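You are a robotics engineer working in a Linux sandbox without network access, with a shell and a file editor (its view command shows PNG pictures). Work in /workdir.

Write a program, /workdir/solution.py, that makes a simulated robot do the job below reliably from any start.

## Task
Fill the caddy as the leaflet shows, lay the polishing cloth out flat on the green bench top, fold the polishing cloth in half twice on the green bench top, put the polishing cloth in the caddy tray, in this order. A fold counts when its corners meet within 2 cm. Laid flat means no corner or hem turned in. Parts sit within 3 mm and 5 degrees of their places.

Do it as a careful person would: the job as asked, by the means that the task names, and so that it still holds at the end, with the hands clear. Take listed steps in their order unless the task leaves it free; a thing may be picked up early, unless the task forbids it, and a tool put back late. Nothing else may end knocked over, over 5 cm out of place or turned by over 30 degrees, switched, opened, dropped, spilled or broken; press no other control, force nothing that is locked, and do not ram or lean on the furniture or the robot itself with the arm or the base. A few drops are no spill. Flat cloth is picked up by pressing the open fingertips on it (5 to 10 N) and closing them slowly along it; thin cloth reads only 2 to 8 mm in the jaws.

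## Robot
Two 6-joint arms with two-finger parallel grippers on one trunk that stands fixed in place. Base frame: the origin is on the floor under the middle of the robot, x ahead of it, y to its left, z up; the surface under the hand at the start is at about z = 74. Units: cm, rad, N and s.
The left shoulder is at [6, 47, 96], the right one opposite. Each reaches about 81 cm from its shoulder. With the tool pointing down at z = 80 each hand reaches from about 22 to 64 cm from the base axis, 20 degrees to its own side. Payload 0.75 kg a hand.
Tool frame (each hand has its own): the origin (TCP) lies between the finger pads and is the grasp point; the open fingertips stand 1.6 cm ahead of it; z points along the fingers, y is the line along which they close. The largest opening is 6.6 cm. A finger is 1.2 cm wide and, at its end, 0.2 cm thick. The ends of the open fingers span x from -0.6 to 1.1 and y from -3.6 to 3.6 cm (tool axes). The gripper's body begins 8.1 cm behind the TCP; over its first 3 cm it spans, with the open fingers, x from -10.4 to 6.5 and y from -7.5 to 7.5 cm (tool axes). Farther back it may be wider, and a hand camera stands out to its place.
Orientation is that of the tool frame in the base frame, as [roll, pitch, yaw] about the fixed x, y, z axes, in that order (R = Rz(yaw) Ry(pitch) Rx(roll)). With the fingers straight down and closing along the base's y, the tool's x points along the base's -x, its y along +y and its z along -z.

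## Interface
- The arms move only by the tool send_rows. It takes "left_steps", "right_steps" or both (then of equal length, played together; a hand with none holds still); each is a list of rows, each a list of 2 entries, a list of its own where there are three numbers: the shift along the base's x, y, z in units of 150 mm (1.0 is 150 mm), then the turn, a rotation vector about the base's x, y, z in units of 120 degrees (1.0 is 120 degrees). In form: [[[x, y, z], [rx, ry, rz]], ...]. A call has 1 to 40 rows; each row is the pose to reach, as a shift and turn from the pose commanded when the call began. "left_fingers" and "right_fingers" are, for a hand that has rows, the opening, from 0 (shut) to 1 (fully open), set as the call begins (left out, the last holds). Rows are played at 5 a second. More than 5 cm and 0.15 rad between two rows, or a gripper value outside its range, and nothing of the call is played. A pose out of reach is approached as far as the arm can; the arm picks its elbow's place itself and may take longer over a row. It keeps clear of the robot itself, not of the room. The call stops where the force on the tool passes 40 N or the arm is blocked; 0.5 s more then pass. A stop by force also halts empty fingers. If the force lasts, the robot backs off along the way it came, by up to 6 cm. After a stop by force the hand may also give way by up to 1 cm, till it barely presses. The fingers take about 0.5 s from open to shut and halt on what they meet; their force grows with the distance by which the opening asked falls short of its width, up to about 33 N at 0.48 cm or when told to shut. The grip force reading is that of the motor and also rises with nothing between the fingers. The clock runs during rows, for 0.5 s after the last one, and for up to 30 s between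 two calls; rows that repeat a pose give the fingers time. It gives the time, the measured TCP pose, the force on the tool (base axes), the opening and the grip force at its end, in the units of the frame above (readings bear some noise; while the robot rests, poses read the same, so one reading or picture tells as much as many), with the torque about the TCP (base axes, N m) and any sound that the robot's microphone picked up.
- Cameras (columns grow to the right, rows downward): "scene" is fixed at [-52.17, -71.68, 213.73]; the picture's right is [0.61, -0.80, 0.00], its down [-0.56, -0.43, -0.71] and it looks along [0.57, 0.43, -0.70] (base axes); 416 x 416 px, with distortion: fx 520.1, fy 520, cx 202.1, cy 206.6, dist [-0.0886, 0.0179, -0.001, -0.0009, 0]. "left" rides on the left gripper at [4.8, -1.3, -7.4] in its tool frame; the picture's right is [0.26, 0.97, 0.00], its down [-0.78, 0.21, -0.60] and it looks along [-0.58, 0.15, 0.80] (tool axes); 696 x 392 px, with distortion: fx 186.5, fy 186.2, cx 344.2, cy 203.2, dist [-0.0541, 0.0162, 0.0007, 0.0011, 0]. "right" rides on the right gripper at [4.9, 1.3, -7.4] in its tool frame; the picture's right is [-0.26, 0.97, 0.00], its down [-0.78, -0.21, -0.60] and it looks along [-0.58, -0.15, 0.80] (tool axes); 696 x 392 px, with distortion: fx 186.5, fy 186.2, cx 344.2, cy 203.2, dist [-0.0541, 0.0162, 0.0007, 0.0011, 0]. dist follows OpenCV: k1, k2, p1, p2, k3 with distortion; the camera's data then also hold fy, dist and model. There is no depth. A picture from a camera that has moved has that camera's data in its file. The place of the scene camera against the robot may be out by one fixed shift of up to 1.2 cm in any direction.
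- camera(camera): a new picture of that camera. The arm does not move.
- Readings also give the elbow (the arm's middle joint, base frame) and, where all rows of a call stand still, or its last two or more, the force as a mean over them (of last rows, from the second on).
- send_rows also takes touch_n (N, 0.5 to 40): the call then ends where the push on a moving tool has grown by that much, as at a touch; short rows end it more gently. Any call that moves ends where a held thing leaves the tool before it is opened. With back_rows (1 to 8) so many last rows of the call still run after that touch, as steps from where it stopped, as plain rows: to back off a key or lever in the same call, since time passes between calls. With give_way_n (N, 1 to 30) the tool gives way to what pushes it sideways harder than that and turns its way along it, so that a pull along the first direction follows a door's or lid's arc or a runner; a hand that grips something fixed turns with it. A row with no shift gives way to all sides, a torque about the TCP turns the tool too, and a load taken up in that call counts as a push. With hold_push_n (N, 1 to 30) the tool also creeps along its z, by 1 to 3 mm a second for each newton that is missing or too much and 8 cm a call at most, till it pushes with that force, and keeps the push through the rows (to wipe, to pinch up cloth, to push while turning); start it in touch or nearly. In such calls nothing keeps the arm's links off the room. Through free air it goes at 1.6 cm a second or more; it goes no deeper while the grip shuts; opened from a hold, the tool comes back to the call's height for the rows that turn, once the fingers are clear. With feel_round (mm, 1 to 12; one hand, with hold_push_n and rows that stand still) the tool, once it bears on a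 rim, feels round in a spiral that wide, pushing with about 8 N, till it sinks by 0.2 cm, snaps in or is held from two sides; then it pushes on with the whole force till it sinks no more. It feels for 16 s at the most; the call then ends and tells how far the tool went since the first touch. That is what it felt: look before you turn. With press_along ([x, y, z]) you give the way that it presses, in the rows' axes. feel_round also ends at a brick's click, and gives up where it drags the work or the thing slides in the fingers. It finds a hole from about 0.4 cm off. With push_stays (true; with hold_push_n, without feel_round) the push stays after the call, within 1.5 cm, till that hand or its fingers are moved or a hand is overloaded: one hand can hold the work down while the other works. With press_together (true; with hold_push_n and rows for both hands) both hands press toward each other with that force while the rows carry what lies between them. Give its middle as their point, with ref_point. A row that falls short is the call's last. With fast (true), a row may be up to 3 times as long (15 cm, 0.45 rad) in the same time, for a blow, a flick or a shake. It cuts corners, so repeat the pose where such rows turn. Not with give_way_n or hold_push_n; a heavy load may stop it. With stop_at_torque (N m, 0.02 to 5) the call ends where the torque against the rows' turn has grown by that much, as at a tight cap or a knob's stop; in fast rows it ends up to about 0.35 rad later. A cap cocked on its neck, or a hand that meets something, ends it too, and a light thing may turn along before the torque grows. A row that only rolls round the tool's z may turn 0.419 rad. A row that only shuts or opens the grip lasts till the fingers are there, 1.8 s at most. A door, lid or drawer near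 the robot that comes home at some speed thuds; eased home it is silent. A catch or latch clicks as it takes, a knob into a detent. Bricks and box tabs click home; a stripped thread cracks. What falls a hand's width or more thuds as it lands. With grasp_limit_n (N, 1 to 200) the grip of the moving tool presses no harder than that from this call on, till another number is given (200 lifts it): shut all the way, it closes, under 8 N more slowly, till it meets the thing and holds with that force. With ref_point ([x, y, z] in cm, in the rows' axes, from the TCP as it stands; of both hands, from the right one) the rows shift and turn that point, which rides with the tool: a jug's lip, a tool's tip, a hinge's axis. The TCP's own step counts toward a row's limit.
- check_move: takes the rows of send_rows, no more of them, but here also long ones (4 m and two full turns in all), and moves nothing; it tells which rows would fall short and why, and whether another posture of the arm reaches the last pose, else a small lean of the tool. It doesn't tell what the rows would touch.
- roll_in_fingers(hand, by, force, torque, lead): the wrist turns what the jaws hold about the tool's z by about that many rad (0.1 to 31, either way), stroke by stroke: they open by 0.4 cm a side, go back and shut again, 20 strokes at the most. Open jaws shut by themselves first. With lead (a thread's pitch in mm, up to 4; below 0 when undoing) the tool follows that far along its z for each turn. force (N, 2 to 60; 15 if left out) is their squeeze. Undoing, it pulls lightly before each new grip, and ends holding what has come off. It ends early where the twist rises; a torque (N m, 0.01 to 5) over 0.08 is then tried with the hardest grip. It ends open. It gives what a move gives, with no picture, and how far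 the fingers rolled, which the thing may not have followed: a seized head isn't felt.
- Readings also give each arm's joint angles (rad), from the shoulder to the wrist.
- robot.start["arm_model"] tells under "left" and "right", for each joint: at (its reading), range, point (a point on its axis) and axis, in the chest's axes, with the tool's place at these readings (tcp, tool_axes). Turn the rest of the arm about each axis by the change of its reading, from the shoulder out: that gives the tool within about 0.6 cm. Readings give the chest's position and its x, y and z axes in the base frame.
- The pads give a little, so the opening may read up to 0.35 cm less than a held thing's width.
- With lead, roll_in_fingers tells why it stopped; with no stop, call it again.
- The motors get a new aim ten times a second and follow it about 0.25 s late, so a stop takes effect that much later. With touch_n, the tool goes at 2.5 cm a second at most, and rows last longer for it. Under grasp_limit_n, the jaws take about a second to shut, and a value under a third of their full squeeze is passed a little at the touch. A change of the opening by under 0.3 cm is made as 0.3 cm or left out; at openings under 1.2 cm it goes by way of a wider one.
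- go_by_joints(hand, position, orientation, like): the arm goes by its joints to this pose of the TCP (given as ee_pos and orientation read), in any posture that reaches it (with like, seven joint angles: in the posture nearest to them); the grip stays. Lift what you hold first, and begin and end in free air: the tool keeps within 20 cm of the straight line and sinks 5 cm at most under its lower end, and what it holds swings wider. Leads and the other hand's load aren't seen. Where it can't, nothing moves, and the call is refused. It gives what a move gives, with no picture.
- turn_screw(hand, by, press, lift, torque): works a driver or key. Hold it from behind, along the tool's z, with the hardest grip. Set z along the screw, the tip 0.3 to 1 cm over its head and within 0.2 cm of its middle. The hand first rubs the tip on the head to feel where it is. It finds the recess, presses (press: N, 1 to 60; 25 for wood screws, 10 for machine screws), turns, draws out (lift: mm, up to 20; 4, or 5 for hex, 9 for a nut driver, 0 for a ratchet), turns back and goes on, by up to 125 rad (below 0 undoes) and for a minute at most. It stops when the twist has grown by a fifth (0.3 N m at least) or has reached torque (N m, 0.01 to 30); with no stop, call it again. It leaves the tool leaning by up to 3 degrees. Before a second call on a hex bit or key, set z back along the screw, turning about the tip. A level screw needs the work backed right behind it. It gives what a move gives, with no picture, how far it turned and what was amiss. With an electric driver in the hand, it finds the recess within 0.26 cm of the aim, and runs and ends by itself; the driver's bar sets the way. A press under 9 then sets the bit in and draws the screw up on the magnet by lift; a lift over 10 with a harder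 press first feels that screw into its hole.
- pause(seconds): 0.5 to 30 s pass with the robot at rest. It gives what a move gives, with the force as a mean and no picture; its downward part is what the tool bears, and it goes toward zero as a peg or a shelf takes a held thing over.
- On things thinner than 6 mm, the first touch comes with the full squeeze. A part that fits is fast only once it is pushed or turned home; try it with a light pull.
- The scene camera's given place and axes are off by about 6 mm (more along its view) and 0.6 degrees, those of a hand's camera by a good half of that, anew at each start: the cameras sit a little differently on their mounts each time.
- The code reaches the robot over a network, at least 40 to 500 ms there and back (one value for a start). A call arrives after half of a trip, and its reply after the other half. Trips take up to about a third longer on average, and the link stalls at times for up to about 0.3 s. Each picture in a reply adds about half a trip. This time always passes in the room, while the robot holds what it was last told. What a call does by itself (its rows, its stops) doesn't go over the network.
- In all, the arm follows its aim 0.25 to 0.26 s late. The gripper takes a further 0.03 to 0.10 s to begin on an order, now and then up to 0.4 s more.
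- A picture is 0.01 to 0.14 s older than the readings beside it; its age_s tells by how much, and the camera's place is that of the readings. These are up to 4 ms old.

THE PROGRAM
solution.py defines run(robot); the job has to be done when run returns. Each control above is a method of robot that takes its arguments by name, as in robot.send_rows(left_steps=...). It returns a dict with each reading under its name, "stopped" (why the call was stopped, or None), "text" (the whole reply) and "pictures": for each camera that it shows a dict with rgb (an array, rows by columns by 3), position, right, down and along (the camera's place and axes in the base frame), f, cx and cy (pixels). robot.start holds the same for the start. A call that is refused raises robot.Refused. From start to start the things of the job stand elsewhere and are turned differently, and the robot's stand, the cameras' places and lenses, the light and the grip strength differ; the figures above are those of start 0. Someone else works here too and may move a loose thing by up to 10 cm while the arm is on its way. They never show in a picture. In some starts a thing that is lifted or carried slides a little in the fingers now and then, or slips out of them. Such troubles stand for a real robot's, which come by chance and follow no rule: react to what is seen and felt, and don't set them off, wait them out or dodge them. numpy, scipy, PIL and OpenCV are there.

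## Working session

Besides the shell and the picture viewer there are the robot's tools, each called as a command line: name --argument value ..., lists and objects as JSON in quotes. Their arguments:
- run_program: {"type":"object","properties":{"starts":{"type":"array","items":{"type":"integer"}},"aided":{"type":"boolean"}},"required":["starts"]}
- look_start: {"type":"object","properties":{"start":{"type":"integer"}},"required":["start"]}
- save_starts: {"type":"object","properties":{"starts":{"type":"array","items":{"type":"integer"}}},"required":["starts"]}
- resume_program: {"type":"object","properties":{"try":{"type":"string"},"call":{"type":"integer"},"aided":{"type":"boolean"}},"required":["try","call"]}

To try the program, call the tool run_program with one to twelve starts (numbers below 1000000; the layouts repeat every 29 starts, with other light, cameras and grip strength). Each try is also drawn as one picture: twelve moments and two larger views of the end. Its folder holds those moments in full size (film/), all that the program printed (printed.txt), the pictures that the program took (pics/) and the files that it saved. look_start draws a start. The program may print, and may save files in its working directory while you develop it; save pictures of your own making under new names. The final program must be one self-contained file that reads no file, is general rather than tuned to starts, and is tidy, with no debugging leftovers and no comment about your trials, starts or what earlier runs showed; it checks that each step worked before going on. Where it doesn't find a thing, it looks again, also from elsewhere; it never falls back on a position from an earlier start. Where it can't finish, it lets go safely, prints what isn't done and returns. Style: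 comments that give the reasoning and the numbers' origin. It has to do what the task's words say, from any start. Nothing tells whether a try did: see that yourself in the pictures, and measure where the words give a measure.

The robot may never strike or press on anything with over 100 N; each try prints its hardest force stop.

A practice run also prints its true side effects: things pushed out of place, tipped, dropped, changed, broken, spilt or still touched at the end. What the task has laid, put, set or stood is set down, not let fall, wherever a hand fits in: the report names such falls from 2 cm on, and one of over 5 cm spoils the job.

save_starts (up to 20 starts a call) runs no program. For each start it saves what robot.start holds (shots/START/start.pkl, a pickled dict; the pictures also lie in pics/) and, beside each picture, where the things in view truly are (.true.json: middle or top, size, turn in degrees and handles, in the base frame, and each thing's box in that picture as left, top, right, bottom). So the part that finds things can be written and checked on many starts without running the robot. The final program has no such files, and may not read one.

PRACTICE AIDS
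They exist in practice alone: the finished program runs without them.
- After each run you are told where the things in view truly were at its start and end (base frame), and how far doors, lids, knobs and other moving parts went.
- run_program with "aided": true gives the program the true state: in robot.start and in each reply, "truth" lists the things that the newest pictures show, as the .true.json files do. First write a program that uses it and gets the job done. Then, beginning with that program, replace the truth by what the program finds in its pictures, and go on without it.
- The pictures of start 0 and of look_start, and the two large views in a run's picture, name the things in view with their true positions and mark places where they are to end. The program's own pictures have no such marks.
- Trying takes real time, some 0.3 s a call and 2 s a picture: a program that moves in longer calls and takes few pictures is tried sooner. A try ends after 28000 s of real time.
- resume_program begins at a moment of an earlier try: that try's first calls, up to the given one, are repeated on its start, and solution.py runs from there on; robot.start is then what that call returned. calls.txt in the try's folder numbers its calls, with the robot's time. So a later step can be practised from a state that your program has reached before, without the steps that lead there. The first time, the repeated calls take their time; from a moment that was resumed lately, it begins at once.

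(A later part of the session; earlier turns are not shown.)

```bash
cd /workdir; cat old/l_fold_v4.py; echo ------; cat tmp/x.py; echo ------; cat tmp/e17.py; echo -----; cat src/dbg.py; echo -----; cat tmp/mock5.py; echo ----; cat tmp/mock.py
```

```text
# ---------------------------------------------------------------- folding the cloth

class Folding(Spreading):
    """Folds the spread cloth twice and lays it in the tray; no corner is touched or creased."""

    def sighted(self, pinch, outline, ends):
        """The pinch, moved to where the hand's own camera shows its side of the cloth to be."""
        if not np.isfinite(self.rate(pinch)):
            raise Trouble(f"the {pinch.arm.name} hand can't reach the cloth's middle")
        view = self.hover(pinch, 8)
        shifts, fits = zip(*(outline.shift_in(view, end, 13.0) for end in ends))
        if min(fits) < 0.5:
            raise Trouble("the cloth is not where it was")
        line = unit(ends[1] - ends[0])
        aside = outline.shift_in(view, pinch.tip, 6.0)[0] @ pinch.inward
        say("  sighted", pinch.arm.name, self.rig.robot.n, shifts[0][:2], shifts[1][:2], aside, fits, pinch.spot, np.degrees(pinch.tilt))
        return pinch.moved(pinch.tip + line * (np.mean(shifts, axis=0) @ line) + pinch.inward * aside)

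    def fold_once(self, outline):
        """Pinch the cloth up by the middles of its side hems, and lay it down turned, as a strip along x.

        Its halves hang side by side and are drawn out on each other.
        """
        corners, opening = outline.quadrangle()[0], 4.5
        middles = [far + unit(near - far) * SIDE / 2 for near, far in (corners[[0, 3]], corners[[1, 2]])]
        line, pinches = unit(middles[1] - middles[0]), []
        for i, arm in enumerate(self.rig.arms):
            inward = line * arm.side
            pinch = Pinch(arm, middles[i], inward, middles[i] + inward * 1.4, heading(line), opening)
            pinches.append(self.sighted(pinch, outline, corners[[i, 3 - i]]))
        if not self.pinch_up(*pinches):
            raise Trouble("the cloth's sides couldn't be pinched up")
        length, span = (SIDE - opening) / 2, norm(pinches[1].spot - pinches[0].spot)
        if STRIP[0] == "x":
            way, yaws, ends = toward(90), (0, 0), [np.array([28.5 + along, min(self.edge + 1, 0.5) - length - 0.5, BENCH_Z]) for along in (0, span)]
            self.near = self.spot(43, 9, 0)
        else:
            way, yaws, ends = AHEAD, (0, 0), [self.spot(29.2, 2.5 + across, 0) for across in (0, span)]
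            self.near = self.spot(35, 18, 0)
        self.lay([glide(end, way, length, 3) + [end + 0.9 * UP] for end in ends], yaws)
        self.release({arm: -3 * way for arm in self.rig.arms})

    def scoop_side(self, arm, outline, side, dip):
        """Scoop up the middle of the cloth's near side; return that pinch and the way to the far side."""
        corners = np.roll(outline.quadrangle()[0], -side, 0)
        near, far = corners[:2].mean(0), corners[2:].mean(0)
        square = np.cross(UP, unit(corners[1] - corners[0]))
        spot = near + square * (np.cos(dip) * SCOOP / 2 - 0.7)
        pinch = self.best_of(arm, near, square, [(spot, square, 0)], SCOOP, dip)
        return self.take(pinch, outline, 11.0), far - near

    def fold_again(self, outline):
        """The right hand leads the strip's near end over onto its far end."""
        arm = self.right
        pinch, strip = self.scoop_side(arm, outline, int(STRIP[0] == "y"), 0.17)
        way, radius = unit(strip), norm(strip) / 2 - BITE - 0.15
        # A flat arc leaves the lower half where it lies. The hand leans only about the edge that
        # it holds, so that this edge stays level.
        lean = -0.05 if STRIP[0] == "y" else 0.3
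        poses = []
        for share in np.linspace(0, 1, 10)[1:]:
            spot = pinch.hold + way * radius * (1 - np.cos(np.pi * share)) + UP * (0.9 + 0.8 * radius * np.sin(np.pi * share))
            poses.append(pinch.reaching(spot, pinch.dip + (lean - pinch.dip) * share))
        self.rig.move(arm, *poses, speed=9, hold=1)
        say("  over", arm.pose[0] - poses[-1][0], arm.width, true_cloth(self))
        if not self.holds(arm):
            raise Trouble("the cloth has slipped out")
        opened, brushed, away = (pinch.reaching(spot + way * along + UP * up, lean)
                                 for along, up in ((1, 0.3), (1 + BRUSH[0], 0.6), (BRUSH[0], 6)))
        self.rig.move(arm, opened, opening=2.4, speed=6, hold=2)
        say("  open", true_cloth(self))
        self.rig.move(arm, brushed, away, speed=7)
        self.near = pinch.tip + 0.75 * strip

    def put_in_tray(self, outline):
        """The left hand takes the folded cloth by its last fold and draws it out in the tray."""
        arm = self.left
        self.work.park(self.right)
        pinch, depth = self.scoop_side(arm, outline, *((3, 0.25) if STRIP[0] == "y" else (0, 0.4)))
        turn = wrap(self.scene.caddy[2] - heading(pinch.across), np.pi / 2)
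        way, length = rot_z(turn) @ pinch.across, norm(depth) - BITE
        end = in_caddy(self.scene.caddy, (TRAY_X, 0, CADDY_FLOOR)) - way * (norm(depth) / 2 - BITE)
        spots = glide(end, way, length, 2) + [end + UP * 0.9]
        high = UP * (length + CADDY_TOP + 2)
        self.rig.move(arm, pinch.reaching(pinch.hold - pinch.across + 0.4 * high, pinch.dip), pinch.reaching(pinch.hold - pinch.across + high, pinch.dip),
                      pinch.leaning(at_height(spots[0], BENCH_Z) + high, 0.2, turn), speed=9, hold=5)
        say("  over tray", arm.width, true_cloth(self)); self.rig.look()  # say(
        if not self.holds(arm):
            raise Trouble("the cloth has slipped out")
        self.rig.move(arm, *[pinch.leaning(spot, 0.2, turn) for spot in spots], speed=7, hold=1)
        say("  placed", true_cloth(self))  # say(
        self.rig.jaws(arm, 2.0)
        self.rig.move(arm, pinch.leaning(spots[-1] - way * 0.8 + UP * 1.5, 0.2, turn), pinch.leaning(spots[-1] - way * 2 + UP * 9, 0.2, turn), speed=7)
BRUSH, STRIP = [0.0], ["x"]  # say(
------
import os
START=int(os.getcwd().split('start')[-1].split('_')[0]) if 'start' in os.getcwd() else 0
D=np.radians
def quick(robot):
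    """calibration only"""
    w=Workplace(robot); place=w.find_caddy(); w.scene=Scene(w.rig.arms,place); c=Calibration(w.rig.arms,place)
    w.calibrate(w.left,c); w.park(w.left); w.calibrate(w.right,c); w.scene.front=24.8
    pickle.dump(([(a.offsets,a.mount) for a in w.rig.arms],w.scene.caddy,None,None,24.8),open('cal.pkl','wb'))
    return w
def corners(w,tag=''):
    r=w.rig.robot; t=r.truth('polishing'); c=r.truth('care caddy')['centre']
    C=in_caddy(w.scene.caddy,np.array(t['own_corners'])-[c[0],c[1],74]); say('  T',tag,r.n,round(r.t),C.round(1).tolist(),t['lies_open'],t['top_z']); return C,t
Z=[[[0,0,0],[0,0,0]]]
------
def seat(w):
    for b in w.scene.bottles: b.base,b.axis,b.seated=w.scene.hole(b),UP,True
VARIANTS=[("scoop",4.5,.7,0,.17),("scoop",4.5,.7,0,.09),("scoop",3.6,.8,1.0,.17),("pleat",4,-1,0,0)]
def main(robot):
    w=quick(robot); seat(w); F=Folding(w); k=START%12
    HOLDS[0]=VARIANTS[k%4]; BRUSH[0]=[0,2][k//6]; LIMIT[:]=540,400; say('VARIANT',HOLDS,BRUSH)
    O=F.spread(); C,gap=O.quadrangle(); SLIDE[0]=0
    if O.area<.9*SIDE**2 or gap>2.5: return
    F.fold_once(O); O=F.look('fold1'); F.fold_again(O)
    O=F.look('fold2')
    if O.area>.36*SIDE**2: return
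    F.put_in_tray(O)
    F.view_of(F.left,[40,w.scene.caddy[1],74],26); say('END',robot.n,robot.t,true_cloth(F))
-----
import pickle, time
RANGE=[[-3.05433,3.05433],[-1.81514,1.22173],[0,0],[0.03491,3.10669],[-3.05433,3.05433],[-1.8326,2.19911],[-3.05433,3.05433]]
MODEL={'left':{'point':[0,[6,47,0]],'range':RANGE},'right':{'point':[0,[6,-47,0]],'range':RANGE}}
class Spy:
    """development only: logs every call"""
    def __init__(s,robot): s._r=robot; s.start=dict(robot.start); s.start.setdefault('arm_model',MODEL); s.start.setdefault('chest position',[0,0,96]); s.Refused=robot.Refused; s.log=[]; s.last=robot.start; s.t=0; s.n=0
    def __getattr__(s,name):
        f=getattr(s._r,name)
        def call(**k):
            r=f(**k); s.last=r; s.t=r.get('time_s',s.t)
            d={a:b for a,b in r.items() if a!='pictures'}; d.update(call=name,args=k,n=len(s.log)+1)
            if name=='camera': d['pic']={a:b for a,b in r['pictures'][k['camera']].items() if a!='rgb'}
            s.log.append(d); s.n=len(s.log); return r
        return call
    def truth(s,name):
        for d in s.log[::-1]+[s.start]:
            for t in d.get('truth') or []:
                if name in t['name']: return t
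    def save(s): pickle.dump(s.log,open('log.pkl','wb'))
LOG=open('log.txt','w')
def _f(x): return np.round(x,2).tolist() if isinstance(x,(np.ndarray,float,np.floating)) else [_f(y) for y in x] if isinstance(x,(list,tuple)) else x
def say(*a):
    print(*[_f(x) for x in a],file=LOG,flush=True)
def run(robot):
    spy=Spy(robot)
    try: main(spy)
    except Exception:
        import traceback; say(traceback.format_exc()); print('EXC',traceback.format_exc()[-200:])
    finally: spy.save()
KEY=dict(oil='oil',wax='wax',lube='lubricant',gloss='gloss',string='cleaner')
def true_of(f,b):
    """estimated middle less the true one, both in the caddy's frame"""
    r=f.rig.robot; t=r.truth(KEY[b.name]); c=r.truth('care caddy')
    if not t or not c: return ''
    o,R=caddy_pose(f.scene.caddy); true=(np.array(t['centre'])-[*c['centre'][:2],74])@rot_z(np.radians(c['yaw']+90))
    return f"err {np.round((b.at(b.height/2)-o)@R-true,2).tolist()} tilt {t['tilt']}/{np.degrees(np.arccos(b.axis[2])):.1f}"

class Abort(Exception): pass
NTROUBLE=[0,3]
def abort_check():
    NTROUBLE[0]+=1
    if NTROUBLE[0]>=NTROUBLE[1]: raise Abort('too many troubles')
def true_corners(f):
    r=f.rig.robot; t=r.truth('polishing'); c=r.truth('care caddy')
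    if not t or not c: return None,None
    if 'frame' not in r.__dict__: r.frame=(f.scene.caddy.copy(),np.array([*c['centre'][:2],74]),rot_z(np.radians(c['yaw']+90)))
    return in_caddy(r.frame[0],(np.array(t['own_corners'])-r.frame[1])@r.frame[2]),t
def true_cloth(f):
    C,t=true_corners(f)
    return '' if C is None else f"T{(C-[0,0,74]).round(1).tolist()} open {t['lies_open']} top {t['top_z']}".replace(', ',',')
def true_tip(f,p):
    C,t=true_corners(f)
    if C is None: return ''
    i=norm((C-p)[:,:2]).argmin(); return f"c{i} {(p-C[i])[:2].round(1).tolist()}"
def dump(f,O,tag):
    """top view of a survey"""
    half,sc=25,6; m=np.array([45,f.edge-17]); n=2*half*sc; a=half-np.arange(n)/sc
    cells=grid(m[0]+a,m[1]+a,74.1); im=np.zeros((n,n,3),np.float32)
    for v in O.views[::-1]:
        u=v.project(cells); k=sample(v.free,u)>.99; im[k]=sample(v.rgb,u)[k]
    px=lambda p:(int((m[1]+half-p[1])*sc),int((m[0]+half-p[0])*sc))
    for p,h in zip(O.points[::3],O.hidden[::3]): cv2.circle(im,px(p),0,(255,0,0) if h else (0,0,255))
    for d,t,i,_ in O.corners()[:5]: cv2.putText(im,f'{d:.1f}',px(t-1.5*i),0,.4,(0,0,0))
    C=true_corners(f)[0]
    for k,c in enumerate([] if C is None else C): cv2.circle(im,px(c),3+k,(255,0,255) if c[2]<74.4 else (255,255,255))
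    cv2.putText(im,f'{START} {f.rig.robot.n} {tag}',(2,12),0,.45,(255,255,255))
    cv2.imwrite(f'top_{f.rig.robot.n:04d}.png',np.clip(im,0,255).astype(np.uint8)[...,::-1])
import os
START=int(os.getcwd().split('start')[-1].split('_')[0]) if 'start' in os.getcwd() else 0
def true_near(f,arm):
    C,t=true_corners(f)
    if C is None: return ''
    p,R=arm.pose; i=norm(C-p).argmin(); return f"c{i} in tool {((C[i]-p)@R).round(1).tolist()}"
-----
from mock import *
import mock, dev
class M2(Mock):
    hang=None
    def send_rows(s,**k):
        before=dict(s.w); r=Mock.send_rows(s,**k)
        for n,a in s.arms.items():
            if k.get(n+'_fingers')==0 and s.hang and norm((a.pose[0]-HANG)[:2])<9: s.w[n]=.17
            if k.get(n+'_fingers')==0 and before[n] in(.06,.17): s.w[n]=before[n]
        return s.reply()
    def camera(s,camera):
        if camera=='scene' or not s.hang or abs(s.arms[camera].pose[1][2,2])>.1: return Mock.camera(s,camera)
        pic=dict(START0['pictures'][camera]); a=s.arms[camera]; a.width=s.w[camera]; v=View(pic,a); im=np.zeros((392,696,3),np.uint8); im[:]=(130,150,125)
        L=s.hang[0]; P=tips_of(s.arms["left" if camera=="right" else "right"].pose)+np.array([[0,0,0],[1,1,-L],[6,2,13-L],[-5,-4,13-L],[0,3,13-L],[1,-2,13-L]]); u=v.project(np.linspace(P[:,None],P[None],8).reshape(-1,3),spread=30); u=u[u[:,0]>-9e3]
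        cv2.fillConvexPoly(im,cv2.convexHull(u.astype(np.int32)),(135,100,10)); pic['rgb']=im
        return dict(pictures={camera:pic})
mock.Mock=M2; Mock=M2.__mro__[1]
QUIET[0]='-v' not in sys.argv
ALL='-f' not in sys.argv
def stage(n): print('--',n,round(m.t))
for cy in map(int,[a for a in sys.argv[1:] if a[0]!='-']):
    print('=====',cy); m,w,F=setup(cy); e=F.edge
    def tri(*a): m.poly=poly((29,e-1),(29,e-41),(52,e-21))
    hooked(m,F,'lay_triangle',tri)
    def nxt(*a):
        if len(m.hang)>1: m.hang=m.hang[1:]
    hooked(m,F,'pass_on',nxt)
    for hang in([37],[28,41])[:3*ALL]:
        m.hang=hang; m.poly=poly((47,cy-42),(40,cy-49),(38,cy-58),(50,cy-63),(56,cy-53),(53,cy-48))
        stage('open_out'); t=time.time(); O=F.look('x'); F.open_out(O); print('cpu',time.time()-t)
    m.hang=None
    for v in[("scoop",4.5,.7,0,.17),("scoop",3.6,.8,1.0,.17),("pleat",4,-1,0,0),'turn'][:4*ALL]:
      for P in (poly((29,e-1),(29,e-32.5),(55,e-30),(55,e-3)),poly((33,e-5),(27.1,e-36),(55,e-37),(55,e-8)))+((poly((34,e-1),(28,e-7),(24,e-32),(55,e-32),(55,e-2)),poly((30,e-12),(30,e-31),(55,e-32),(55,e-8))) if v=='turn' else ()):
        stage(v); m.poly=P; O=F.look('a')
        if v!='turn': dev.HOLDS[0]=v
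        try: (F.turn_round if v=='turn' else F.lay_flat)(O,F.near_corners(O))
        except Trouble as t: print('TROUBLE',t); F.let_go()
    stage('fold1'); m.poly=rect(28.5,60,e,e-31.5); O=F.look('f'); F.fold_once(O); y=e-1.1
    for b in(0,2):
        dev.BRUSH[0]=b; stage('fold2'); m.poly=rect(29.2,45,y,y-31.5); O=F.look('1'); F.fold_again(O)
    for x in(27.5,31):
        stage('tray'); m.poly=rect(x,x+15.8,y,y-15.7); O=F.look('2'); F.put_in_tray(O); stage('end')
----
import sys; sys.path.insert(0,'/workdir/tmp')
from dev import *
import warnings; warnings.simplefilter('ignore')
os.makedirs('/tmp/mock',exist_ok=True); os.chdir('/tmp/mock')
import dev
exec(open('/workdir/src/dbg.py').read(),dev.__dict__)
from dev import *
QUIET=[False]
def say(*a):
    if not QUIET[0]: print(*[dev._f(x) for x in a])
dev.say=say
class Mock:
    Refused=RuntimeError
    def __init__(s):
        s.start=START0; s.arms={n:Arm(n,START0) for n in('left','right')}; s.t=0; s.poly=None; s.minq4=9; s.on=None; s.w={'left':6.6,'right':6.6}; s.scene=None; s.gap=99
    def reply(s):
        r=dict(stopped=None,text='',time_s=s.t,truth=[dict(name='care caddy',centre=[44.3,s.scene.caddy[1],75],yaw=-90),dict(name='polishing',own_corners=s.poly[:4].tolist(),lies_open=1,top_z=74)] if s.poly is not None else [])
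        for n,a in s.arms.items():
            p,R=a.pose; r.update({n+'_ee_pos':p,n+'_orientation':Rotation.from_matrix(R).as_euler('xyz'),n+'_joint angles':np.insert(a.q,2,0),n+'_gripper_width':s.w[n],n+'_grip_force':20,n+'_force':[0,0,9]})
        return r
    def send_rows(s,**k):
        base={}; msgs={}
        for n,a in s.arms.items():
            if n+'_fingers' in k: s.w[n]=k[n+'_fingers']*6.6 or (.2 if a.pose[0][2]<79 or s.w[n]==.2 else 0)
            if n+'_steps' in k: base[n]=a.pose; rows=len(k[n+'_steps']); assert rows<=40
        def warn(key,v,*a):
            if key not in msgs or v<msgs[key][0]: msgs[key]=(round(v,1),*a)
        for i in range(rows):
            for n,(p,R) in base.items():
                a=s.arms[n]; d,r=k[n+'_steps'][i]
                q=a.inverse((p+np.array(d)*15,rot_of(np.array(r)*D(120))@R),a.q)
                if q is None: warn('unreachable '+n,0,p+np.array(d)*15); continue
                if np.abs(q-a.q).max()>.45: warn('jump '+n,-np.abs(q-a.q).max(),a.q,q,a.pose[0])
                if (q<a.limits[:,0]+.03).any() or (q>a.limits[:,1]-.03).any(): warn('limit '+n,0,q)
                a.q=q
                if s.scene:
                    b=hand_balls(s.w[n]); g=s.scene.clearance([a.pose],b[b[:,2]<-3])[0]
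                    if g<1: warn('gap '+n,g,a.pose[0])
            b=hand_balls(3); A=[x.pose[0]+b[:,:3]@x.pose[1].T for x in s.arms.values()]; g=(norm(A[0][:,None]-A[1])-b[:,3]-b[:,3:]).min()
            if g<2: warn('hands',g,a.pose[0])
        for key,v in msgs.items(): print('  MOCK',key,*v)
        s.t+=rows/5+.7; return s.reply()
    def camera(s,camera):
        pic=dict(START0['pictures'][camera])
        if camera!='scene':
            a=s.arms[camera]; a.width=s.w[camera]; v=View(pic,a); im=np.zeros((392,696,3),np.uint8); im[:]=(130,150,125)
            u=v.project(np.linspace(s.poly,np.roll(s.poly,-1,0),30).transpose(1,0,2).reshape(-1,3),spread=30); u=u[u[:,0]>-9e3]
            if len(u): cv2.fillPoly(im,[(u*16).astype(np.int32)],(235,180,40),cv2.LINE_AA,4)
            pic['rgb']=im
        return dict(pictures={camera:pic})
def poly(*p): return np.c_[np.array(p,float),np.full(len(p),74.1)]
def rect(x0,x1,y0,y1): return poly((x0,y0),(x0,y1),(x1,y1),(x1,y0))
def setup(cy):
    m=Mock(); w=Workplace(Spy(m))
    for a in w.rig.arms: a.friction*=0
    w.scene=m.scene=Scene(w.rig.arms,np.array([44.3,cy,0])); w.scene.front=24.8; w.scene.leaflet=np.array([67,cy,0.])
    for b in w.scene.bottles: b.base,b.axis=w.scene.hole(b),UP
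    w.park(w.right); return m,w,Folding(w)
def hooked(m,F,name,after):
    f=getattr(F,name)
    def g(*a,**k):
        r=f(*a,**k); after(*a); return r
    setattr(F,name,g)
if __name__=='__main__':
  for cy in map(int,sys.argv[1:]):
    print('=====',cy); m,w,F=setup(cy); e=F.edge
    def apex(ways):
        if list(ways)==[F.right] and m.w['left']==.2: m.poly=poly((34,e-25),(50,e-38),(57,e-30),(48,e-2))
    hooked(m,F,'release',apex)
    for P in (poly((47,cy-42),(40,cy-49),(38,cy-58),(50,cy-63),(56,cy-53),(53,cy-48)), poly((32,e-4),(37,e-19),(60,e-32),(64,e-29),(61,e-15),(46,e+.5)),poly((36,e-8),(41,e-23),(60,e-32),(65,e-29),(64,e-19),(50,e-3.5)),poly((28,e),(28,e-31),(59,e-31),(59,e-6),(52,e))):
        m.poly=P; t=time.time(); O=F.look('x'); t1=time.time(); F.spread_more(O,0); print('cpu',t1-t,time.time()-t1)
    F.release=lambda *a:Handling.release(F,*a)
    m.poly=rect(27,58.5,e,e-31.5); O=F.look('f'); F.fold_once(O,O.quadrangle()[0])
    m.poly=rect(29.3,45,e,e-31.5); O=F.look('1'); C=O.quadrangle()[0]; F.fold_again(O,C,6); F.flip(O,C)
    for P in (rect(27.5,43.3,e,e-16),rect(29.3,45,e-2,e-18)):
        m.poly=P; O=F.look('2'); F.put_in_tray(O,O.quadrangle()[0]); print(m.t)
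```

```bash
cd /workdir; cat src/b_view.py src/g_work.py src/e_scene.py
```

```text
# ---------------------------------------------------------------- pictures

BENCH_GREEN = (0.89, 1.0, 0.85)       # the bench's red, green and blue in an average picture


def finger_hull(grow=0.0):
    """Corners of one finger in tool axes, with y measured outward from its inner face.

    A wedge with a round hump on the camera's side, triangulated from the hand cameras.
    """
    hump = [(2.0 + 0.9 * np.cos(a), y, -5.1 + 0.9 * np.sin(a))
            for a in np.radians([-40, 0, 30, 60, 90]) for y in (0.0, 2.5)]
    rest = [(x, y, TIP) for x in (-0.6, 0.9) for y in (0.0, 0.25)] + [
        (x, y, z) for x, z in ((-2.0, -5.6), (2.2, -6.6), (0.0, -7.5)) for y in (0.0, 2.6)]
    corners = np.array(hump + rest)
    return corners + grow * np.sign(corners - [0.2, 0.1, -3.0])


def colours_of(rgb):
    """Hue in degrees, saturation from 0 to 1 and value from 0 to 255, with the cast taken out.

    The bench is in every picture, so its green serves as the reference for the white balance.
    """
    smooth = cv2.GaussianBlur(rgb, (0, 0), 0.7)
    hue, sat, val = cv2.split(cv2.cvtColor(smooth, cv2.COLOR_RGB2HSV))
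    bench = (hue > 62) & (hue < 170) & (sat > 0.08) & (sat < 0.3) & (val > 90) & (val < 240)
    if bench.sum() > 3000:
        smooth *= np.median(smooth[bench][:, 1:2] / smooth[bench], axis=0) * np.float32(BENCH_GREEN)
    return cv2.split(cv2.cvtColor(smooth, cv2.COLOR_RGB2HSV))


def ramp(values, zero, one):
    return np.clip((values - zero) / (one - zero), 0, 1)


class View:
    """One picture, and where its camera truly was as far as the calibration knows."""

    def __init__(self, picture, arm=None):
        self.rgb = np.asarray(picture["rgb"], np.float32)
        self.size = np.array(self.rgb.shape[1::-1])
        self.focal = np.array([picture["f"], picture.get("fy", picture["f"])], float)
        self.centre = np.array([picture["cx"], picture["cy"]], float)
        self.dist = np.array(picture.get("dist", np.zeros(5)), float)
        self.arm = arm
        self.pose = given_pose(picture)
        self.hue, self.sat, self.val = colours_of(self.rgb)
        self.cache = {}
        self.free = np.ones(self.rgb.shape[:2], np.float32)      # 0 where the fingers hide things
        if arm:
            self.q, self.width = arm.q.copy(), arm.width
            self.refresh()

    def refresh(self):
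        """Take up the arm's present calibration."""
        self.pose = self.arm.camera(self.q)
        p, rot = self.arm.forward(self.q + self.arm.offsets)
        self.free[:], self.cache = 1, {}
        for side in (1, -1):
            corners = p + ((finger_hull(0.12) + [0, self.width / 2, 0]) * [1, side, 1]) @ rot.T
            # Points along the edges too, as the corners next to the lens leave the picture.
            shares = np.linspace(0, 1, 12)[:, None, None, None]
            pixels = self.project(corners * shares + corners[:, None] * (1 - shares), spread=20)
            pixels = pixels[pixels[..., 0] > -9e3]
            cv2.fillConvexPoly(self.free, cv2.convexHull(pixels.astype(np.int32)), 0)

    def project(self, points, pose=None, spread=6.0):
        """Pixels of points; far outside for those behind the camera or beyond its lens model."""
        p, rot = pose or self.pose
        c = (np.asarray(points, float) - p) @ rot
        x, y = np.moveaxis(c[..., :2] / np.maximum(c[..., 2:], 1e-3), -1, 0)
        r2 = x * x + y * y
        k1, k2, p1, p2, _ = self.dist
        gain = 1 + k1 * np.minimum(r2, 6) + k2 * np.minimum(r2, 6) ** 2
        pixels = np.stack([x * gain + 2 * p1 * x * y + p2 * (r2 + 2 * x * x),
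                           y * gain + 2 * p2 * x * y + p1 * (r2 + 2 * y * y)], -1)
        pixels = pixels * self.focal + self.centre
        pixels[(r2 > spread) | (c[..., 2] < 0.3)] = -1e4
        return pixels

    def rays(self, pixels):
        pixels = np.asarray(pixels, float)
        lens = np.array([[self.focal[0], 0, self.centre[0]], [0, self.focal[1], self.centre[1]],
                         [0, 0, 1]])
        xy = cv2.undistortPointsIter(pixels.reshape(-1, 1, 2), lens, self.dist, None, None,
                                     (3, 30, 1e-6)).reshape(-1, 2)
        return unit(np.c_[xy, np.ones(len(xy))] @ self.pose[1].T).reshape(*pixels.shape[:-1], 3)

    def on_level(self, pixels, z):
        """Where the pixels' rays meet the level z."""
        rays = self.rays(pixels)
        return self.pose[0] + rays * ((z - self.pose[0][2]) / np.minimum(rays[..., 2:], -1e-3))

    def hue_near(self, hue, within):
        """1 for pixels within so many degrees of a hue, falling to 0 at half as many again."""
        return ramp(np.abs(wrap(self.hue - hue, 360)), 1.5 * within, within)

    def bench(self):
        return self.hue_near(108, 36) * ramp(self.sat, 0.05, 0.09) * ramp(self.sat, 0.38, 0.3)


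def sample(image, pixels):
    """The image at these pixels, interpolated; 0 outside it."""
    flat_list = np.asarray(pixels, np.float32).reshape(-1, 2)
    padded = np.vstack([flat_list, np.zeros((-len(flat_list) % 256 or 256, 2), np.float32)])
    values = cv2.remap(image, padded.reshape(-1, 256, 2), None, cv2.INTER_LINEAR)
    tail = image.shape[2:]
    return values.reshape(-1, *tail)[:len(flat_list)].reshape(*np.shape(pixels)[:-1], *tail)


def grid(xs, ys, z):
    return np.stack(np.broadcast_arrays(xs[:, None], ys[None, :], z), -1)


def edge_normals(view, points, tangents, outward, pose=None):
    """Pixels of points on an outline, and the outward unit normals there in the picture."""
    pixels = view.project(points, pose)
    along = unit(view.project(points + 0.05 * tangents, pose) - pixels)
    normals = np.c_[-along[:, 1], along[:, 0]]
    flip = np.sign(((view.project(points + 0.05 * outward, pose) - pixels) * normals).sum(1))
    return pixels, normals * flip[:, None]


def strongest_peak(strength, allowed, steps, reach):
    """For each row, the offset and height of the best peak within reach, nearer ones favoured."""
    peak = (strength >= np.roll(strength, 1, 1)) & (strength >= np.roll(strength, -1, 1))
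    score = np.where(peak & allowed & (np.abs(steps) <= reach),
                     strength * np.exp(-0.5 * (steps / reach) ** 2), 0)
    rows, i = np.arange(len(score)), np.clip(score.argmax(1), 1, len(steps) - 2)
    before, at, after = (strength[rows, i + k] for k in (-1, 0, 1))
    fine = 0.5 * (before - after) / np.minimum(before - 2 * at + after, -1e-6)
    return steps[i] + np.clip(fine, -1, 1) * (steps[1] - steps[0]), score[rows, i]


def match_shape(votes, xs, ys, pattern, reach, yaws, near=None):
    """The place (x, y, yaw) where a shape fits best into maps of votes, and its mean vote.

    pattern(x, y) gives a weight map for each map of votes, in the shape's own frame, out to
    reach cm. With near, only places within 5 cm of it count.
    """
    cells = np.arange(-reach, reach + 0.01, xs[1] - xs[0])
    best = (None, -np.inf)
    for yaw in yaws:
        weights = pattern(*np.moveaxis(grid(cells, cells, 0.0) @ rot_z(yaw), -1, 0)[:2])
        score = sum(cv2.filter2D(v, -1, w.astype(np.float32), borderType=cv2.BORDER_CONSTANT)
                    for v, w in zip(votes, weights)) / sum(w.sum() for w in weights)
        if near is not None:
            score[np.hypot(xs[:, None] - near[0], ys - near[1]) > 5] = -np.inf
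        i, j = np.unravel_index(score.argmax(), score.shape)
        if score[i, j] > best[1]:
            best = (np.array([xs[i], ys[j], yaw]), score[i, j])
    return best


def votes_from_above(views, kinds, xs, ys, z):
    """For each kind of colour, a map of the level z: +1 for each view that shows it, else -1."""
    total = 0
    for view in views:
        maps = (2 * np.dstack(kinds(view)) - 1) * (view.free * (view.val > 35))[..., None]
        total = total + sample(maps.astype(np.float32), view.project(grid(xs, ys, z)))
    return cv2.split(total)


# ---------------------------------------------------------------- getting to know the workplace

# Views as the point looked at (from the caddy's middle), the distance, the heading (degrees off
# the bearing from the shoulder), the tilt and the roll. Those of the caddy differ in every joint,
# so that the calibration can tell the joints' errors apart.
CADDY_VIEWS = {
    "left": [((4, 0), 26, 0, 10, 0), ((4, 0), 22, 0, 28, 60), ((8, 0), 17, 0, 20, -70),
             ((4, 0), 22, -69, 25, 0), ((4, 0), 22, 57, 25, 0)],
    "right": [((4, 0), 38, 0, 50, 0), ((4, 0), 34, -17, 48, 60), ((4, 0), 34, 11, 48, -60)]}
BOARD_VIEWS = [((16, 16), 24, 12, 18, 0), ((10, 22), 23, -63, 25, 0), ((-9, 22), 23, -78, 15, 0),
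               ((-9, 22), 23, 90, 20, 0), ((8, 24), 23, 65, 25, 0)]
WIDER_VIEWS = [((14, 38), 24, 30, 22, 0), ((-4, 42), 24, 0, 15, 0), ((-4, 40), 24, -70, 22, 0),
               ((20, 4), 22, 20, 30, 0), ((14, -20), 28, 0, 42, 0), ((-6, -22), 26, 0, 35, 0),
               ((-12, 4), 22, 60, 15, 0)]
ABOVE_ALL = BENCH_Z + 17              # the TCP is clear of every bottle at this height


class Workplace:
    """The rig, and what its cameras have found out about the arms and the bench."""

    def __init__(self, robot):
        self.rig = Rig(robot)
        self.left, self.right = self.rig.arms
        self.scene = None

    def go(self, arm, pose, opening=None, load=None, speed=20.0):
        """Move through free air to the pose; load is the bottle in the hand."""
        balls = hand_balls(max(arm.width, opening or 0))
        if load:
            balls = np.vstack([balls, load.balls()])
        for _ in range(3):
            poses = self.scene.route(arm, pose, balls, load) if self.scene else [pose]
            stopped = self.rig.swing(arm, *poses, opening=opening, speed=speed, hold=2)
            # A row that falls short ends its call, but the way can be taken up from there.
            if stopped != "out of reach":
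                break
        if stopped and norm(arm.pose[0] - pose[0]) > 1.5:
            raise Trouble(f"the {arm.name} hand was stopped on its way: {stopped}")

    def park(self, arm):
        """Bring a hand up and to its own side, out of the other's way."""
        self.go(arm, (arm.shoulder + [30, 8 * arm.side, 4], tool(0.25 * arm.side)))

    def views(self, arm, table):
        """The pictures from those of a table's views that the arm reaches, one at a time."""
        for (dx, dy), distance, turn, tilt, roll in table:
            target = at_height(self.scene.caddy[:2] + [dx, dy], BENCH_Z + 2)
            pose = aimed(target, distance, arm.bearing(target) + np.radians(turn), tilt, roll)
            if arm.reaches(pose):
                self.go(arm, pose, opening=0, speed=24)
                yield self.rig.look(arm)

    def find_caddy(self):
        """The caddy's rough place, from the first pictures and as many more as it takes."""
        pictures = self.rig.robot.start["pictures"]
        views = [View(pictures["scene"])] + [View(pictures[arm.name], arm) for arm in self.rig.arms]
        self.park(self.right)
        for y, enough in ((None, 0.75), (22, 0.55), (5, 0.5), (45, 0.3)):
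            if y:
                self.go(self.left, aimed([45, y, BENCH_Z], 30, self.left.bearing([45, y, 0]), 12), opening=0)
                views.append(self.rig.look(self.left))
            place, score = match_caddy(views)
            if score > enough:
                return place
        raise Trouble("the caddy was not found")

    def get_acquainted(self):
        """Find the caddy, calibrate both arms on it, then find the bottles."""
        self.scene = Scene(self.rig.arms, self.find_caddy())
        calibration = Calibration(self.rig.arms, self.scene.caddy)
        views = self.calibrate(self.left, calibration) + list(self.views(self.left, BOARD_VIEWS))
        self.park(self.left)
        self.calibrate(self.right, calibration)
        self.park(self.right)
        for view in views:
            view.refresh()
        self.find_bottles(views)

    def calibrate(self, arm, calibration):
        views, used = [], 0
        for view in self.views(arm, CADDY_VIEWS[arm.name] * 2):
            views.append(view)
            used += calibration.add(view)
            self.scene.caddy = calibration.place
            if used == len(CADDY_VIEWS[arm.name]):
                break
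        if used < 2:
            raise Trouble(f"the {arm.name} camera didn't make out the caddy")
        return views

    def caddy_in(self, view, reaches, spread):
        """The caddy's origin and rotation as this view shows them, and how many edge points fit."""
        (p, axes), _, count = register(view, self.scene.caddy, reaches, spread, self.scene.known())
        rot = view.pose[1] @ axes.T
        say("  count", count)
        return view.pose[0] - rot @ p, rot, count

    def look_again(self):
        """Find everything anew, after something has turned out not to be where it was."""
        scene = self.scene
        views = list(self.views(self.left, CADDY_VIEWS["left"][:1]))
        scene.caddy = match_caddy(views + [self.rig.look()])[0]
        views += self.views(self.left, CADDY_VIEWS["left"][1:])
        scene.caddy = match_caddy(views)[0]
        for bottle in scene.bottles:
            bottle.base = scene.hole(bottle) if bottle.seated else None
        poses = [self.caddy_in(view, (8, 5, 3, 2.5), (1.0, 0.03)) for view in views]
        places = [[*p[:2], heading(rot[:, 0])] for p, rot, count in poses if count >= 35]
        if not places:
            raise Trouble("the caddy was not found again")
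        scene.caddy = np.median(places, axis=0)
        self.find_bottles(views + list(self.views(self.left, BOARD_VIEWS)))

    def find_bottles(self, views):
        """Find the bottles in the views, with more views and farther afield if one is missing."""
        scene = self.scene
        scene.find_furniture(views)
        for bottle in scene.bottles:
            bottle.base, bottle.axis = scene.hole(bottle), UP
            bottle.seated = bottle.seated and bottle.sits_in_hole(views)
            bottle.base = bottle.base if bottle.seated else None
        for span, least in (((-16, 45), 0.5), ((-42, 60), 0.3)):
            # The white stick is the hardest to tell, so the others are ruled out first.
            missing = sorted((b for b in scene.bottles if b.base is None), key=lambda b: b.colour is None)
            if missing and least < 0.5:
                views = views + list(self.views(self.left, WIDER_VIEWS))
            for bottle in missing:
                if bottle.search(views, np.arange(20, 80, 0.9), scene.caddy[1] + np.arange(*span, 0.9)) < least:
                    bottle.base = None
                else:
                    bottle.straighten()


# ---------------------------------------------------------------- what stands in the way

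BOARD_HALF, BOARD_TOP = np.array([16.0, 5.0]), 1.2
LEAFLET_HALF, LEAFLET_HEIGHT, LEAFLET_DEPTH = 21.0, 26.5, 13.4      # an A3 sheet leaning back


def hand_balls(opening):
    """The hand as balls in tool axes: rows of x, y, z and radius."""
    balls = []
    for z in (TIP, 0.8, 0.0, -1.0, -2.2, -3.5, -5.0, -6.5):        # the fingers' wedges
        back = TIP - z
        xs = np.linspace(-0.6 - 0.195 * back, min(0.9 + 0.3 * back, 2.9), 3)
        balls += [(x, side * (opening / 2 + y), z, 0.0) for x in xs for side in (1, -1)
                  for y in (0.0, min(0.25 + 0.37 * back, 2.6))]
    # The body as the robot's description gives it, the camera's housing and the wrist.
    balls += [(x, y, -8.7, 1.0) for x in np.linspace(-9.8, 5.9, 9) for y in np.linspace(-6.9, 6.9, 8)]
    balls += [(x, y, -11.0, 1.0) for x in (-9.8, 5.9) for y in np.linspace(-6.9, 6.9, 8)]
    balls += [(5.8, y, -7.0, 1.2) for y in (-3.0, -1.0, 1.0, 3.0)]
    return np.array(balls + [(0, 0, z, 4.5) for z in (-13, -17, -21)])


class Scene:
    """Where the caddy, the board, the leaflet and the bottles are, and how to keep clear of them."""

    def __init__(self, arms, caddy):
        self.arms, self.caddy = arms, caddy
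        self.board = self.leaflet = self.front = None
        self.bottles = [Bottle(name, self) for name in BOTTLES]

    def find_furniture(self, views):
        """Find the bench's front edge, the board beside the caddy and the leaflet behind it."""
        xs, ys = np.arange(10, 95, 0.5), self.caddy[1] + np.arange(-45, 60, 0.5)

        def board(x, y):
            outside = np.maximum(np.abs(x) - BOARD_HALF[0], np.abs(y) - BOARD_HALF[1])
            return outside < 0, 2.0 * ((outside > 0.3) & (outside < 2))

        def leaflet(x, y):
            within = np.abs(y) < LEAFLET_HALF
            return (within & (x > 0.2) & (x < 1.8),
                    within & (x < -0.2) & (x > -1.8) | ~within & (np.abs(y) < 24) & (np.abs(x + 0.5) < 1.5))

        def paper(view):
            return ramp(view.sat, 0.3, 0.22) * ramp(view.val, 140, 170) * (1 - view.bench()), view.bench()

        votes = votes_from_above(views, lambda view: (wood(view), view.bench()), xs, ys, BENCH_Z + BOARD_TOP)
        votes[0][self.caddy_distance(grid(xs, ys, BENCH_Z)) < 0.5] = -1
        place, score = match_shape(votes, xs, ys, board, 20, np.radians(np.arange(-44, 45, 2)))
        self.board = place if score > 0.8 else None
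        votes = votes_from_above(views, paper, xs, ys, BENCH_Z)
        # The front edge is where the green begins.
        green = np.tanh(votes[1][xs < self.caddy[0]] / 2).mean(1)
        self.front = xs[np.cumsum(green + 0.2).argmin()] + 0.25
        place, score = match_shape([np.tanh(v / 2) for v in votes], xs, ys, leaflet, 25,
                                   np.radians(np.arange(-44, 45, 2)))
        self.leaflet = place if score > 0.25 else None

    def caddy_distance(self, points):
        origin, rot = caddy_pose(self.caddy)
        p = (points - origin) @ rot
        whole = box_distance(np.concatenate([np.abs(p[..., :2]) - CADDY_HALF, p[..., 2:] - CADDY_TOP], -1))
        inner = CADDY_HALF - CADDY_WALL
        in_tray = np.minimum.reduce([p[..., 0] + inner[0], BLOCK_X - p[..., 0], inner[1] - np.abs(p[..., 1])])
        over_tray = np.minimum(np.hypot(in_tray, np.maximum(p[..., 2] - CADDY_TOP, 0)), p[..., 2] - CADDY_FLOOR)
        return np.where(in_tray > 0, over_tray, whole)

    def hole(self, bottle):
        """Where the bottle's base belongs."""
        return in_caddy(self.caddy, (HOLE_X, HOLES[bottle.name][0], CADDY_FLOOR))

    def move_caddy(self, place):
        self.caddy = place
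        for bottle in self.bottles:
            if bottle.seated:
                bottle.base = self.hole(bottle)

    def known(self, but=None):
        return [b for b in self.bottles if b is not but and b.base is not None]

    def distance(self, points, skip=None, caddy=True):
        """From points to the nearest thing, with one bottle left out."""
        out = [points[..., 2] - BENCH_Z] + ([self.caddy_distance(points)] if caddy else [])
        for arm in self.arms:         # the robot's platform and the arms' feet, from the pictures
            p = points - arm.shoulder
            out += [box_distance(np.stack([p[..., 0] - 11.5, p[..., 2] + 12.5], -1)),
                    box_distance(np.stack([norm(p[..., :2]) - 8.5, p[..., 2] - 4.0], -1))]
        if self.board is not None:
            p = (points - at_height(self.board, BENCH_Z)) @ rot_z(self.board[2])
            out.append(box_distance(np.concatenate(
                [np.abs(p[..., :2]) - BOARD_HALF - 0.15, p[..., 2:] - BOARD_TOP], -1)))
        if self.leaflet is not None:
            x, y, z = np.moveaxis((points - at_height(self.leaflet, BENCH_Z)) @ rot_z(self.leaflet[2]), -1, 0)
            front = (z * LEAFLET_DEPTH - x * LEAFLET_HEIGHT) / np.hypot(LEAFLET_DEPTH, LEAFLET_HEIGHT)
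            out.append(box_distance(np.stack([front, np.abs(y) - LEAFLET_HALF - 0.5, z - LEAFLET_HEIGHT], -1)))
        out += [bottle.distance(points) for bottle in self.known(skip)]
        return np.minimum.reduce(out)

    def clearance(self, poses, balls, skip=None):
        """For each tool pose, the least gap between the balls that ride on it and the scene."""
        points = np.array([p + balls[:, :3] @ rot.T for p, rot in poses])
        return (self.distance(points, skip) - balls[:, 3]).min(1)

    def uncovered(self, view, but):
        """1 for the pixels that show neither the fingers nor a known bottle other than but."""
        mask = view.free.copy()
        for bottle in self.known(but):
            pixels = view.project(bottle.rims())
            if pixels.min() > -9e3:
                cv2.fillConvexPoly(mask, cv2.convexHull(pixels.astype(np.int32)), 0)
        return mask

    @staticmethod
    def raised(arm, pose, height):
        """The pose so much higher, and nearer as far as need be: higher up the arm reaches less far."""
        p = pose[0] + UP * height
        for _ in range(15):
            if arm.reaches((p, pose[1])):
                break
            p = p - flat(arm.bearing(p))
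        return p, pose[1]

    def route(self, arm, goal, balls, skip=None):
        """Poses that lead the arm to the goal clear of things: straight if so, else over them."""
        ends = min(self.clearance([arm.pose, goal], balls, skip).min(), 1.5)
        best = (-np.inf, [goal])
        for first, last in ((0, 0), (0, 4), (4, 0), (4, 4), (9, 4), (4, 9), (9, 9), (14, 9), (14, 14), (19, 19)):
            poses = [self.raised(arm, pose, height)
                     for pose, height in ((arm.pose, first), (goal, last)) if height] + [goal]
            try:
                path = np.array([arm.angles] + arm.swing(*poses, speed=8))
            except Trouble:
                continue
            gaps = self.clearance([arm.forward(q) for q in path], balls, skip)
            # Near the ends the gap can't be wider than it is there; on the way it should be 2 cm.
            way = np.array([arm.forward(q)[0] for q in path])
            away = np.minimum(norm(way - way[0]), norm(way - way[-1]))
            short = (gaps - np.minimum(2.0, ends - 0.25 + 0.3 * away)).min()
            if short >= 0:
                return poses
            best = max(best, (short, poses), key=lambda b: b[0])
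        return best[1]
```

```bash
cd /workdir; for f in i_cloth j_hands k_spread l_fold; do cp src/$f.py old/${f}_v5.py; done; grep -h "sighted" runs/02[3-5]_start*/log.txt | cut -c1-170; grep -h "hover" runs/025_start*/log.txt | awk '{print $2,$4,$5,$6}' | tr -d '[],' | awk '{n[$1]++; x[$1]+=$2; y[$1]+=$3; xx[$1]+=$2*$2; yy[$1]+=$3*$3} END{for(k in n) print k,n[k],x[k]/n[k],y[k]/n[k],sqrt(xx[k]/n[k]),sqrt(yy[k]/n[k])}'; grep -A22 "FLAT" runs/025_start471/log.txt | cut -c1-260
```

```text
  sighted left 164 [0.0, 0.0] [0.4, 0.0] 0.01 [0.8700000047683716, 0.9399999976158142] [42.3, 2.04, 74.2] 0.0
  sighted right 166 [0.0, -0.2] [0.8, 0.2] -0.08 [0.8199999928474426, 0.949999988079071] [41.46, -25.85, 74.2] 0.0
  sighted left 168 [0.6, -0.4] [0.0, -0.2] 0.01 [0.8899999856948853, 0.9300000071525574] [43.77, 2.45, 74.2] 4.01
  sighted right 170 [-0.2, -0.4] [0.2, -0.4] -0.4 [0.9300000071525574, 0.9399999976158142] [44.04, -25.92, 74.2] 0.0
  sighted left 275 [0.2, 0.8] [0.2, 0.2] -0.41 [0.9399999976158142, 0.8700000047683716] [43.97, 1.29, 74.2] 8.02
  sighted right 277 [0.0, 0.0] [0.0, -0.2] 0.0 [0.9399999976158142, 0.949999988079071] [44.67, -26.85, 74.2] 0.0
  sighted left 248 [0.0, 0.6] [0.4, 0.4] -0.61 [0.7400000095367432, 0.8299999833106995] [43.2, 1.28, 74.2] 8.02
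  sighted right 250 [-0.2, 0.0] [0.2, 0.2] 0.04 [0.9200000166893005, 0.949999988079071] [43.85, -26.89, 74.2] 0.0
  sighted left 274 [0.0, -0.2] [0.6, -0.2] 0.2 [0.949999988079071, 0.9300000071525574] [44.43, 1.41, 74.2] 8.02
  sighted right 276 [-0.2, -0.2] [0.4, -0.4] -0.4 [0.8799999952316284, 0.949999988079071] [44.08, -26.99, 74.2] 0.0
left 42 0.395238 0.204762 0.678233 0.494734
right 71 -0.157746 0.566197 0.639542 0.890324
FLAT True [['pleat', 4, -1, 0, 0]]
  sighted left 168 [0.6, -0.4] [0.0, -0.2] 0.01 [0.8899999856948853, 0.9300000071525574] [43.77, 2.45, 74.2] 4.01
  sighted right 170 [-0.2, -0.4] [0.2, -0.4] -0.4 [0.9300000071525574, 0.9399999976158142] [44.04, -25.92, 74.2] 0.0
   level [-0.07, 0.53]
   level [-0.45, 0.41]
   level [-0.45, 0.01]
   level [-0.16, 0.01]
  pressed [[[0.33, -0.03, -0.12], 8.0], [[0.23, 0.08, 0.31], 9.4]]
  shut [[[0.57, -0.05, -0.08], 0.23, 29.9], [[0.27, 0.11, 0.31], 0.27, 10.1]]
  up [0.23, 0.27] 443.2 T[[31.7,4.0,0.1],[30.9,-27.4,0.1],[57.9,-26.7,0.1],[55.5,4.5,0.3]] open 0.83 top 76.4
  hang 449.4 [0.0, 0.0] 28.77 T[[46.2,0.4,2.1],[52.0,-29.2,2.6],[50.5,-27.6,3.0],[51.4,1.8,4.5]] open 0.11 top 92.1
  laid T[[44.5,1.4,0.1],[46.5,-30.2,0.1],[46.1,-28.4,0.3],[44.2,2.5,0.8]] open 0.44 top 77.0
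LOOK fold1 188 468.3 1 0.5 [15.41, 31.26, 15.62, 32.43] 0.94 T[[43.4,-0.2,0.1],[46.6,-31.4,0.1],[46.2,-30.4,0.3],[42.7,0.5,0.9]] open 0.51 top 76.0
  hover right 190 [0.0, -0.2] 0.9300000071525574 yaw [4.0, 0.0, 0.0] c2 [-7.9, -1.5]
  pressed [[[-0.04, -0.02, 0.26], 9.3]]
  shut [[[0.19, -0.25, 0.48], 0.43, 33.2]]
  up [0.23] 484.2 T[[43.4,-0.2,0.1],[45.7,-31.8,0.9],[45.4,-30.8,0.9],[42.8,0.4,0.9]] open 0.5 top 77.2
  over [0.65, -0.29, 0.41] 0.23 T[[43.4,-0.2,0.1],[41.5,-0.4,1.2],[38.8,1.0,1.8],[42.8,0.4,0.9]] open 0.26 top 77.9
  open T[[43.5,0.3,0.1],[41.3,-0.1,0.9],[39.1,2.0,0.5],[42.7,0.9,0.8]] open 0.27 top 77.6
LOOK fold2 204 499.0 1 0.26 [15.11, 15.92, 15.92, 16.62] 1.04 T[[43.4,0.5,0.1],[40.5,0.5,0.8],[38.7,2.1,0.5],[42.6,1.0,0.7]] open 0.27 top 77.6
  hover left 207 [0.4, -0.4] 0.8899999856948853 yaw [-85.0, 8.0, 0.0] c2 [-10.0, -11.0]
  pressed [[[0.08, -0.12, -0.27], 11.8]]
  shut [[[-0.25, -0.62, -0.5], 0.2, 32.6]]
```

```bash
cd /workdir; grep -n "def posture_cost" -A16 src/f_plan.py; cat tmp/dev.py; cat tmp/e7.py; grep -n "^[A-Z_, ]* = " src/c_caddy.py
```

```text
28:def posture_cost(arm, pose, rise, bend=0.35):
29-    """How awkward it is to come down on a pose from so high above it; infinite if it can't be done.
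30-
31-    The wrist must stay bent, as straightened it is singular and the arm can't follow a line.
32-    """
33-    cost = 0.0
34-    for at in (pose, lifted(pose, rise)):
35-        q = arm.inverse(at)
36-        if q is None or q[4] < bend or not arm.within_limits(q) or abs(q[5]) > 2.7:
37-            return np.inf
38-        cost = max(cost, 2 * max(0.7 - q[4], 0) + 2 * max(0.75 - q[2], 0) + 0.1 * abs(q[3]) + 0.05 * abs(q[5]))
39-    return cost
40-
41-
42-class Planner:
43-    """Chooses how to take a bottle and where to put it.
44-
import sys,pickle,json,glob,os,time
import numpy as np, cv2
from PIL import Image
np.set_printoptions(suppress=True,precision=2,linewidth=220)
for _f in sorted(glob.glob('/workdir/src/[a-z]_*.py')): exec(compile(open(_f).read(),_f,'exec'))
D=np.radians
def say(*a): print(*a)
def loadpic(f):
    d=json.load(open(f[:-4]+'.json')); d['rgb']=np.array(Image.open(f).convert('RGB')); return d
def show(ims,cols,f='/workdir/tmp/v.png'):
    ims=[np.clip(i,0,255).astype(np.uint8) for i in ims]
    H=max(i.shape[0] for i in ims); W=max(i.shape[1] for i in ims); rows=(len(ims)+cols-1)//cols
    G=np.zeros((rows*H,cols*W,3),np.uint8)
    for k,i in enumerate(ims):
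        if i.ndim==2: i=np.dstack([i]*3)
        G[k//cols*H:k//cols*H+i.shape[0],k%cols*W:k%cols*W+i.shape[1]]=i
    Image.fromarray(G).save(f)
START0=pickle.load(open('/workdir/shots/0/start.pkl','rb'))
class Run:
    """a logged run: arms, and views with the joint angles taken from the picture's own pose"""
    def __init__(s,d,from_pic=True):
        d=d if '/' in d else '/workdir/runs/'+d
        s.log=pickle.load(open(d+'/log.pkl','rb')); s.arms=[Arm(n,START0) for n in('left','right')]
        for a in s.arms: a.eye=(np.array([4.865,-1.295*a.side,-7.39]),a.eye[1])
        s.views=[]; F={c:[f for f in sorted(glob.glob(d+f'/pics/*_{c}.png')) if not os.path.basename(f).startswith('000_')] for c in('left','right','scene')}; last=None; s.truth={}
        s.first={c:loadpic(d+f'/pics/000_{c}.png') for c in F if os.path.exists(d+f'/pics/000_{c}.png')}
        for e in s.log:
            for t in e.get('truth') or []: s.truth[t['name']]=t
            if e['call']!='camera':
                if 'left_ee_pos' in e: last=e
                continue
            c=e['args']['camera']
            if not F[c]: continue
            f=F[c].pop(0); pic=loadpic(f); a={'left':s.arms[0],'right':s.arms[1]}.get(c)
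            if a and last:
                a.read(last)
                if from_pic:
                    p,R=given_pose(pic); R=R@a.eye[1].T; a.q=a.inverse((p-R@a.eye[0],R),a.q)
            v=View(pic,a); v.name=c; v.file=f; v.n=e['n']; v.truth=dict(s.truth); s.views.append(v)
    def T(s,k): return next(t for n,t in s.truth.items() if k in n and 'goal' not in n)
def main(robot):
    import os; say(os.getcwd())
    w=Workplace(robot); w.get_acquainted(); say('acq',robot.t,w.scene.caddy,[b.name for b in w.scene.known()])
    pickle.dump(([(a.offsets,a.mount) for a in w.rig.arms],w.scene.caddy,w.scene.board,w.scene.leaflet,w.scene.front),open('cal.pkl','wb'))
    Filling(w).run(); w.park(w.left); say('done',robot.t); print('done',robot.t,NTROUBLE[0])
7:CADDY_HALF = np.array([15.0, 11.0])
8:CADDY_TOP, CADDY_FLOOR, CADDY_WALL = 3.2, 0.6, 0.7
9:BLOCK_X, HOLE_X, TRAY_X = 6.44, 10.72, -4.0
10:HOLES = {"oil": (8.62, 1.5), "wax": (3.85, 2.0), "lube": (-0.51, 1.1), "gloss": (-4.57, 1.7),
12:BLOOM = 0.37                          # px by which a bright edge spreads in the pictures
141:    EXPECTED = np.r_[np.radians([0.7, 1.0, 1.0, 2.5, 2.5, 2.5]), [0.3] * 3, [0.005] * 3]
143:    UNEXPLAINED = np.diag(np.repeat([0.06, 0.002], 3) ** 2)
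```

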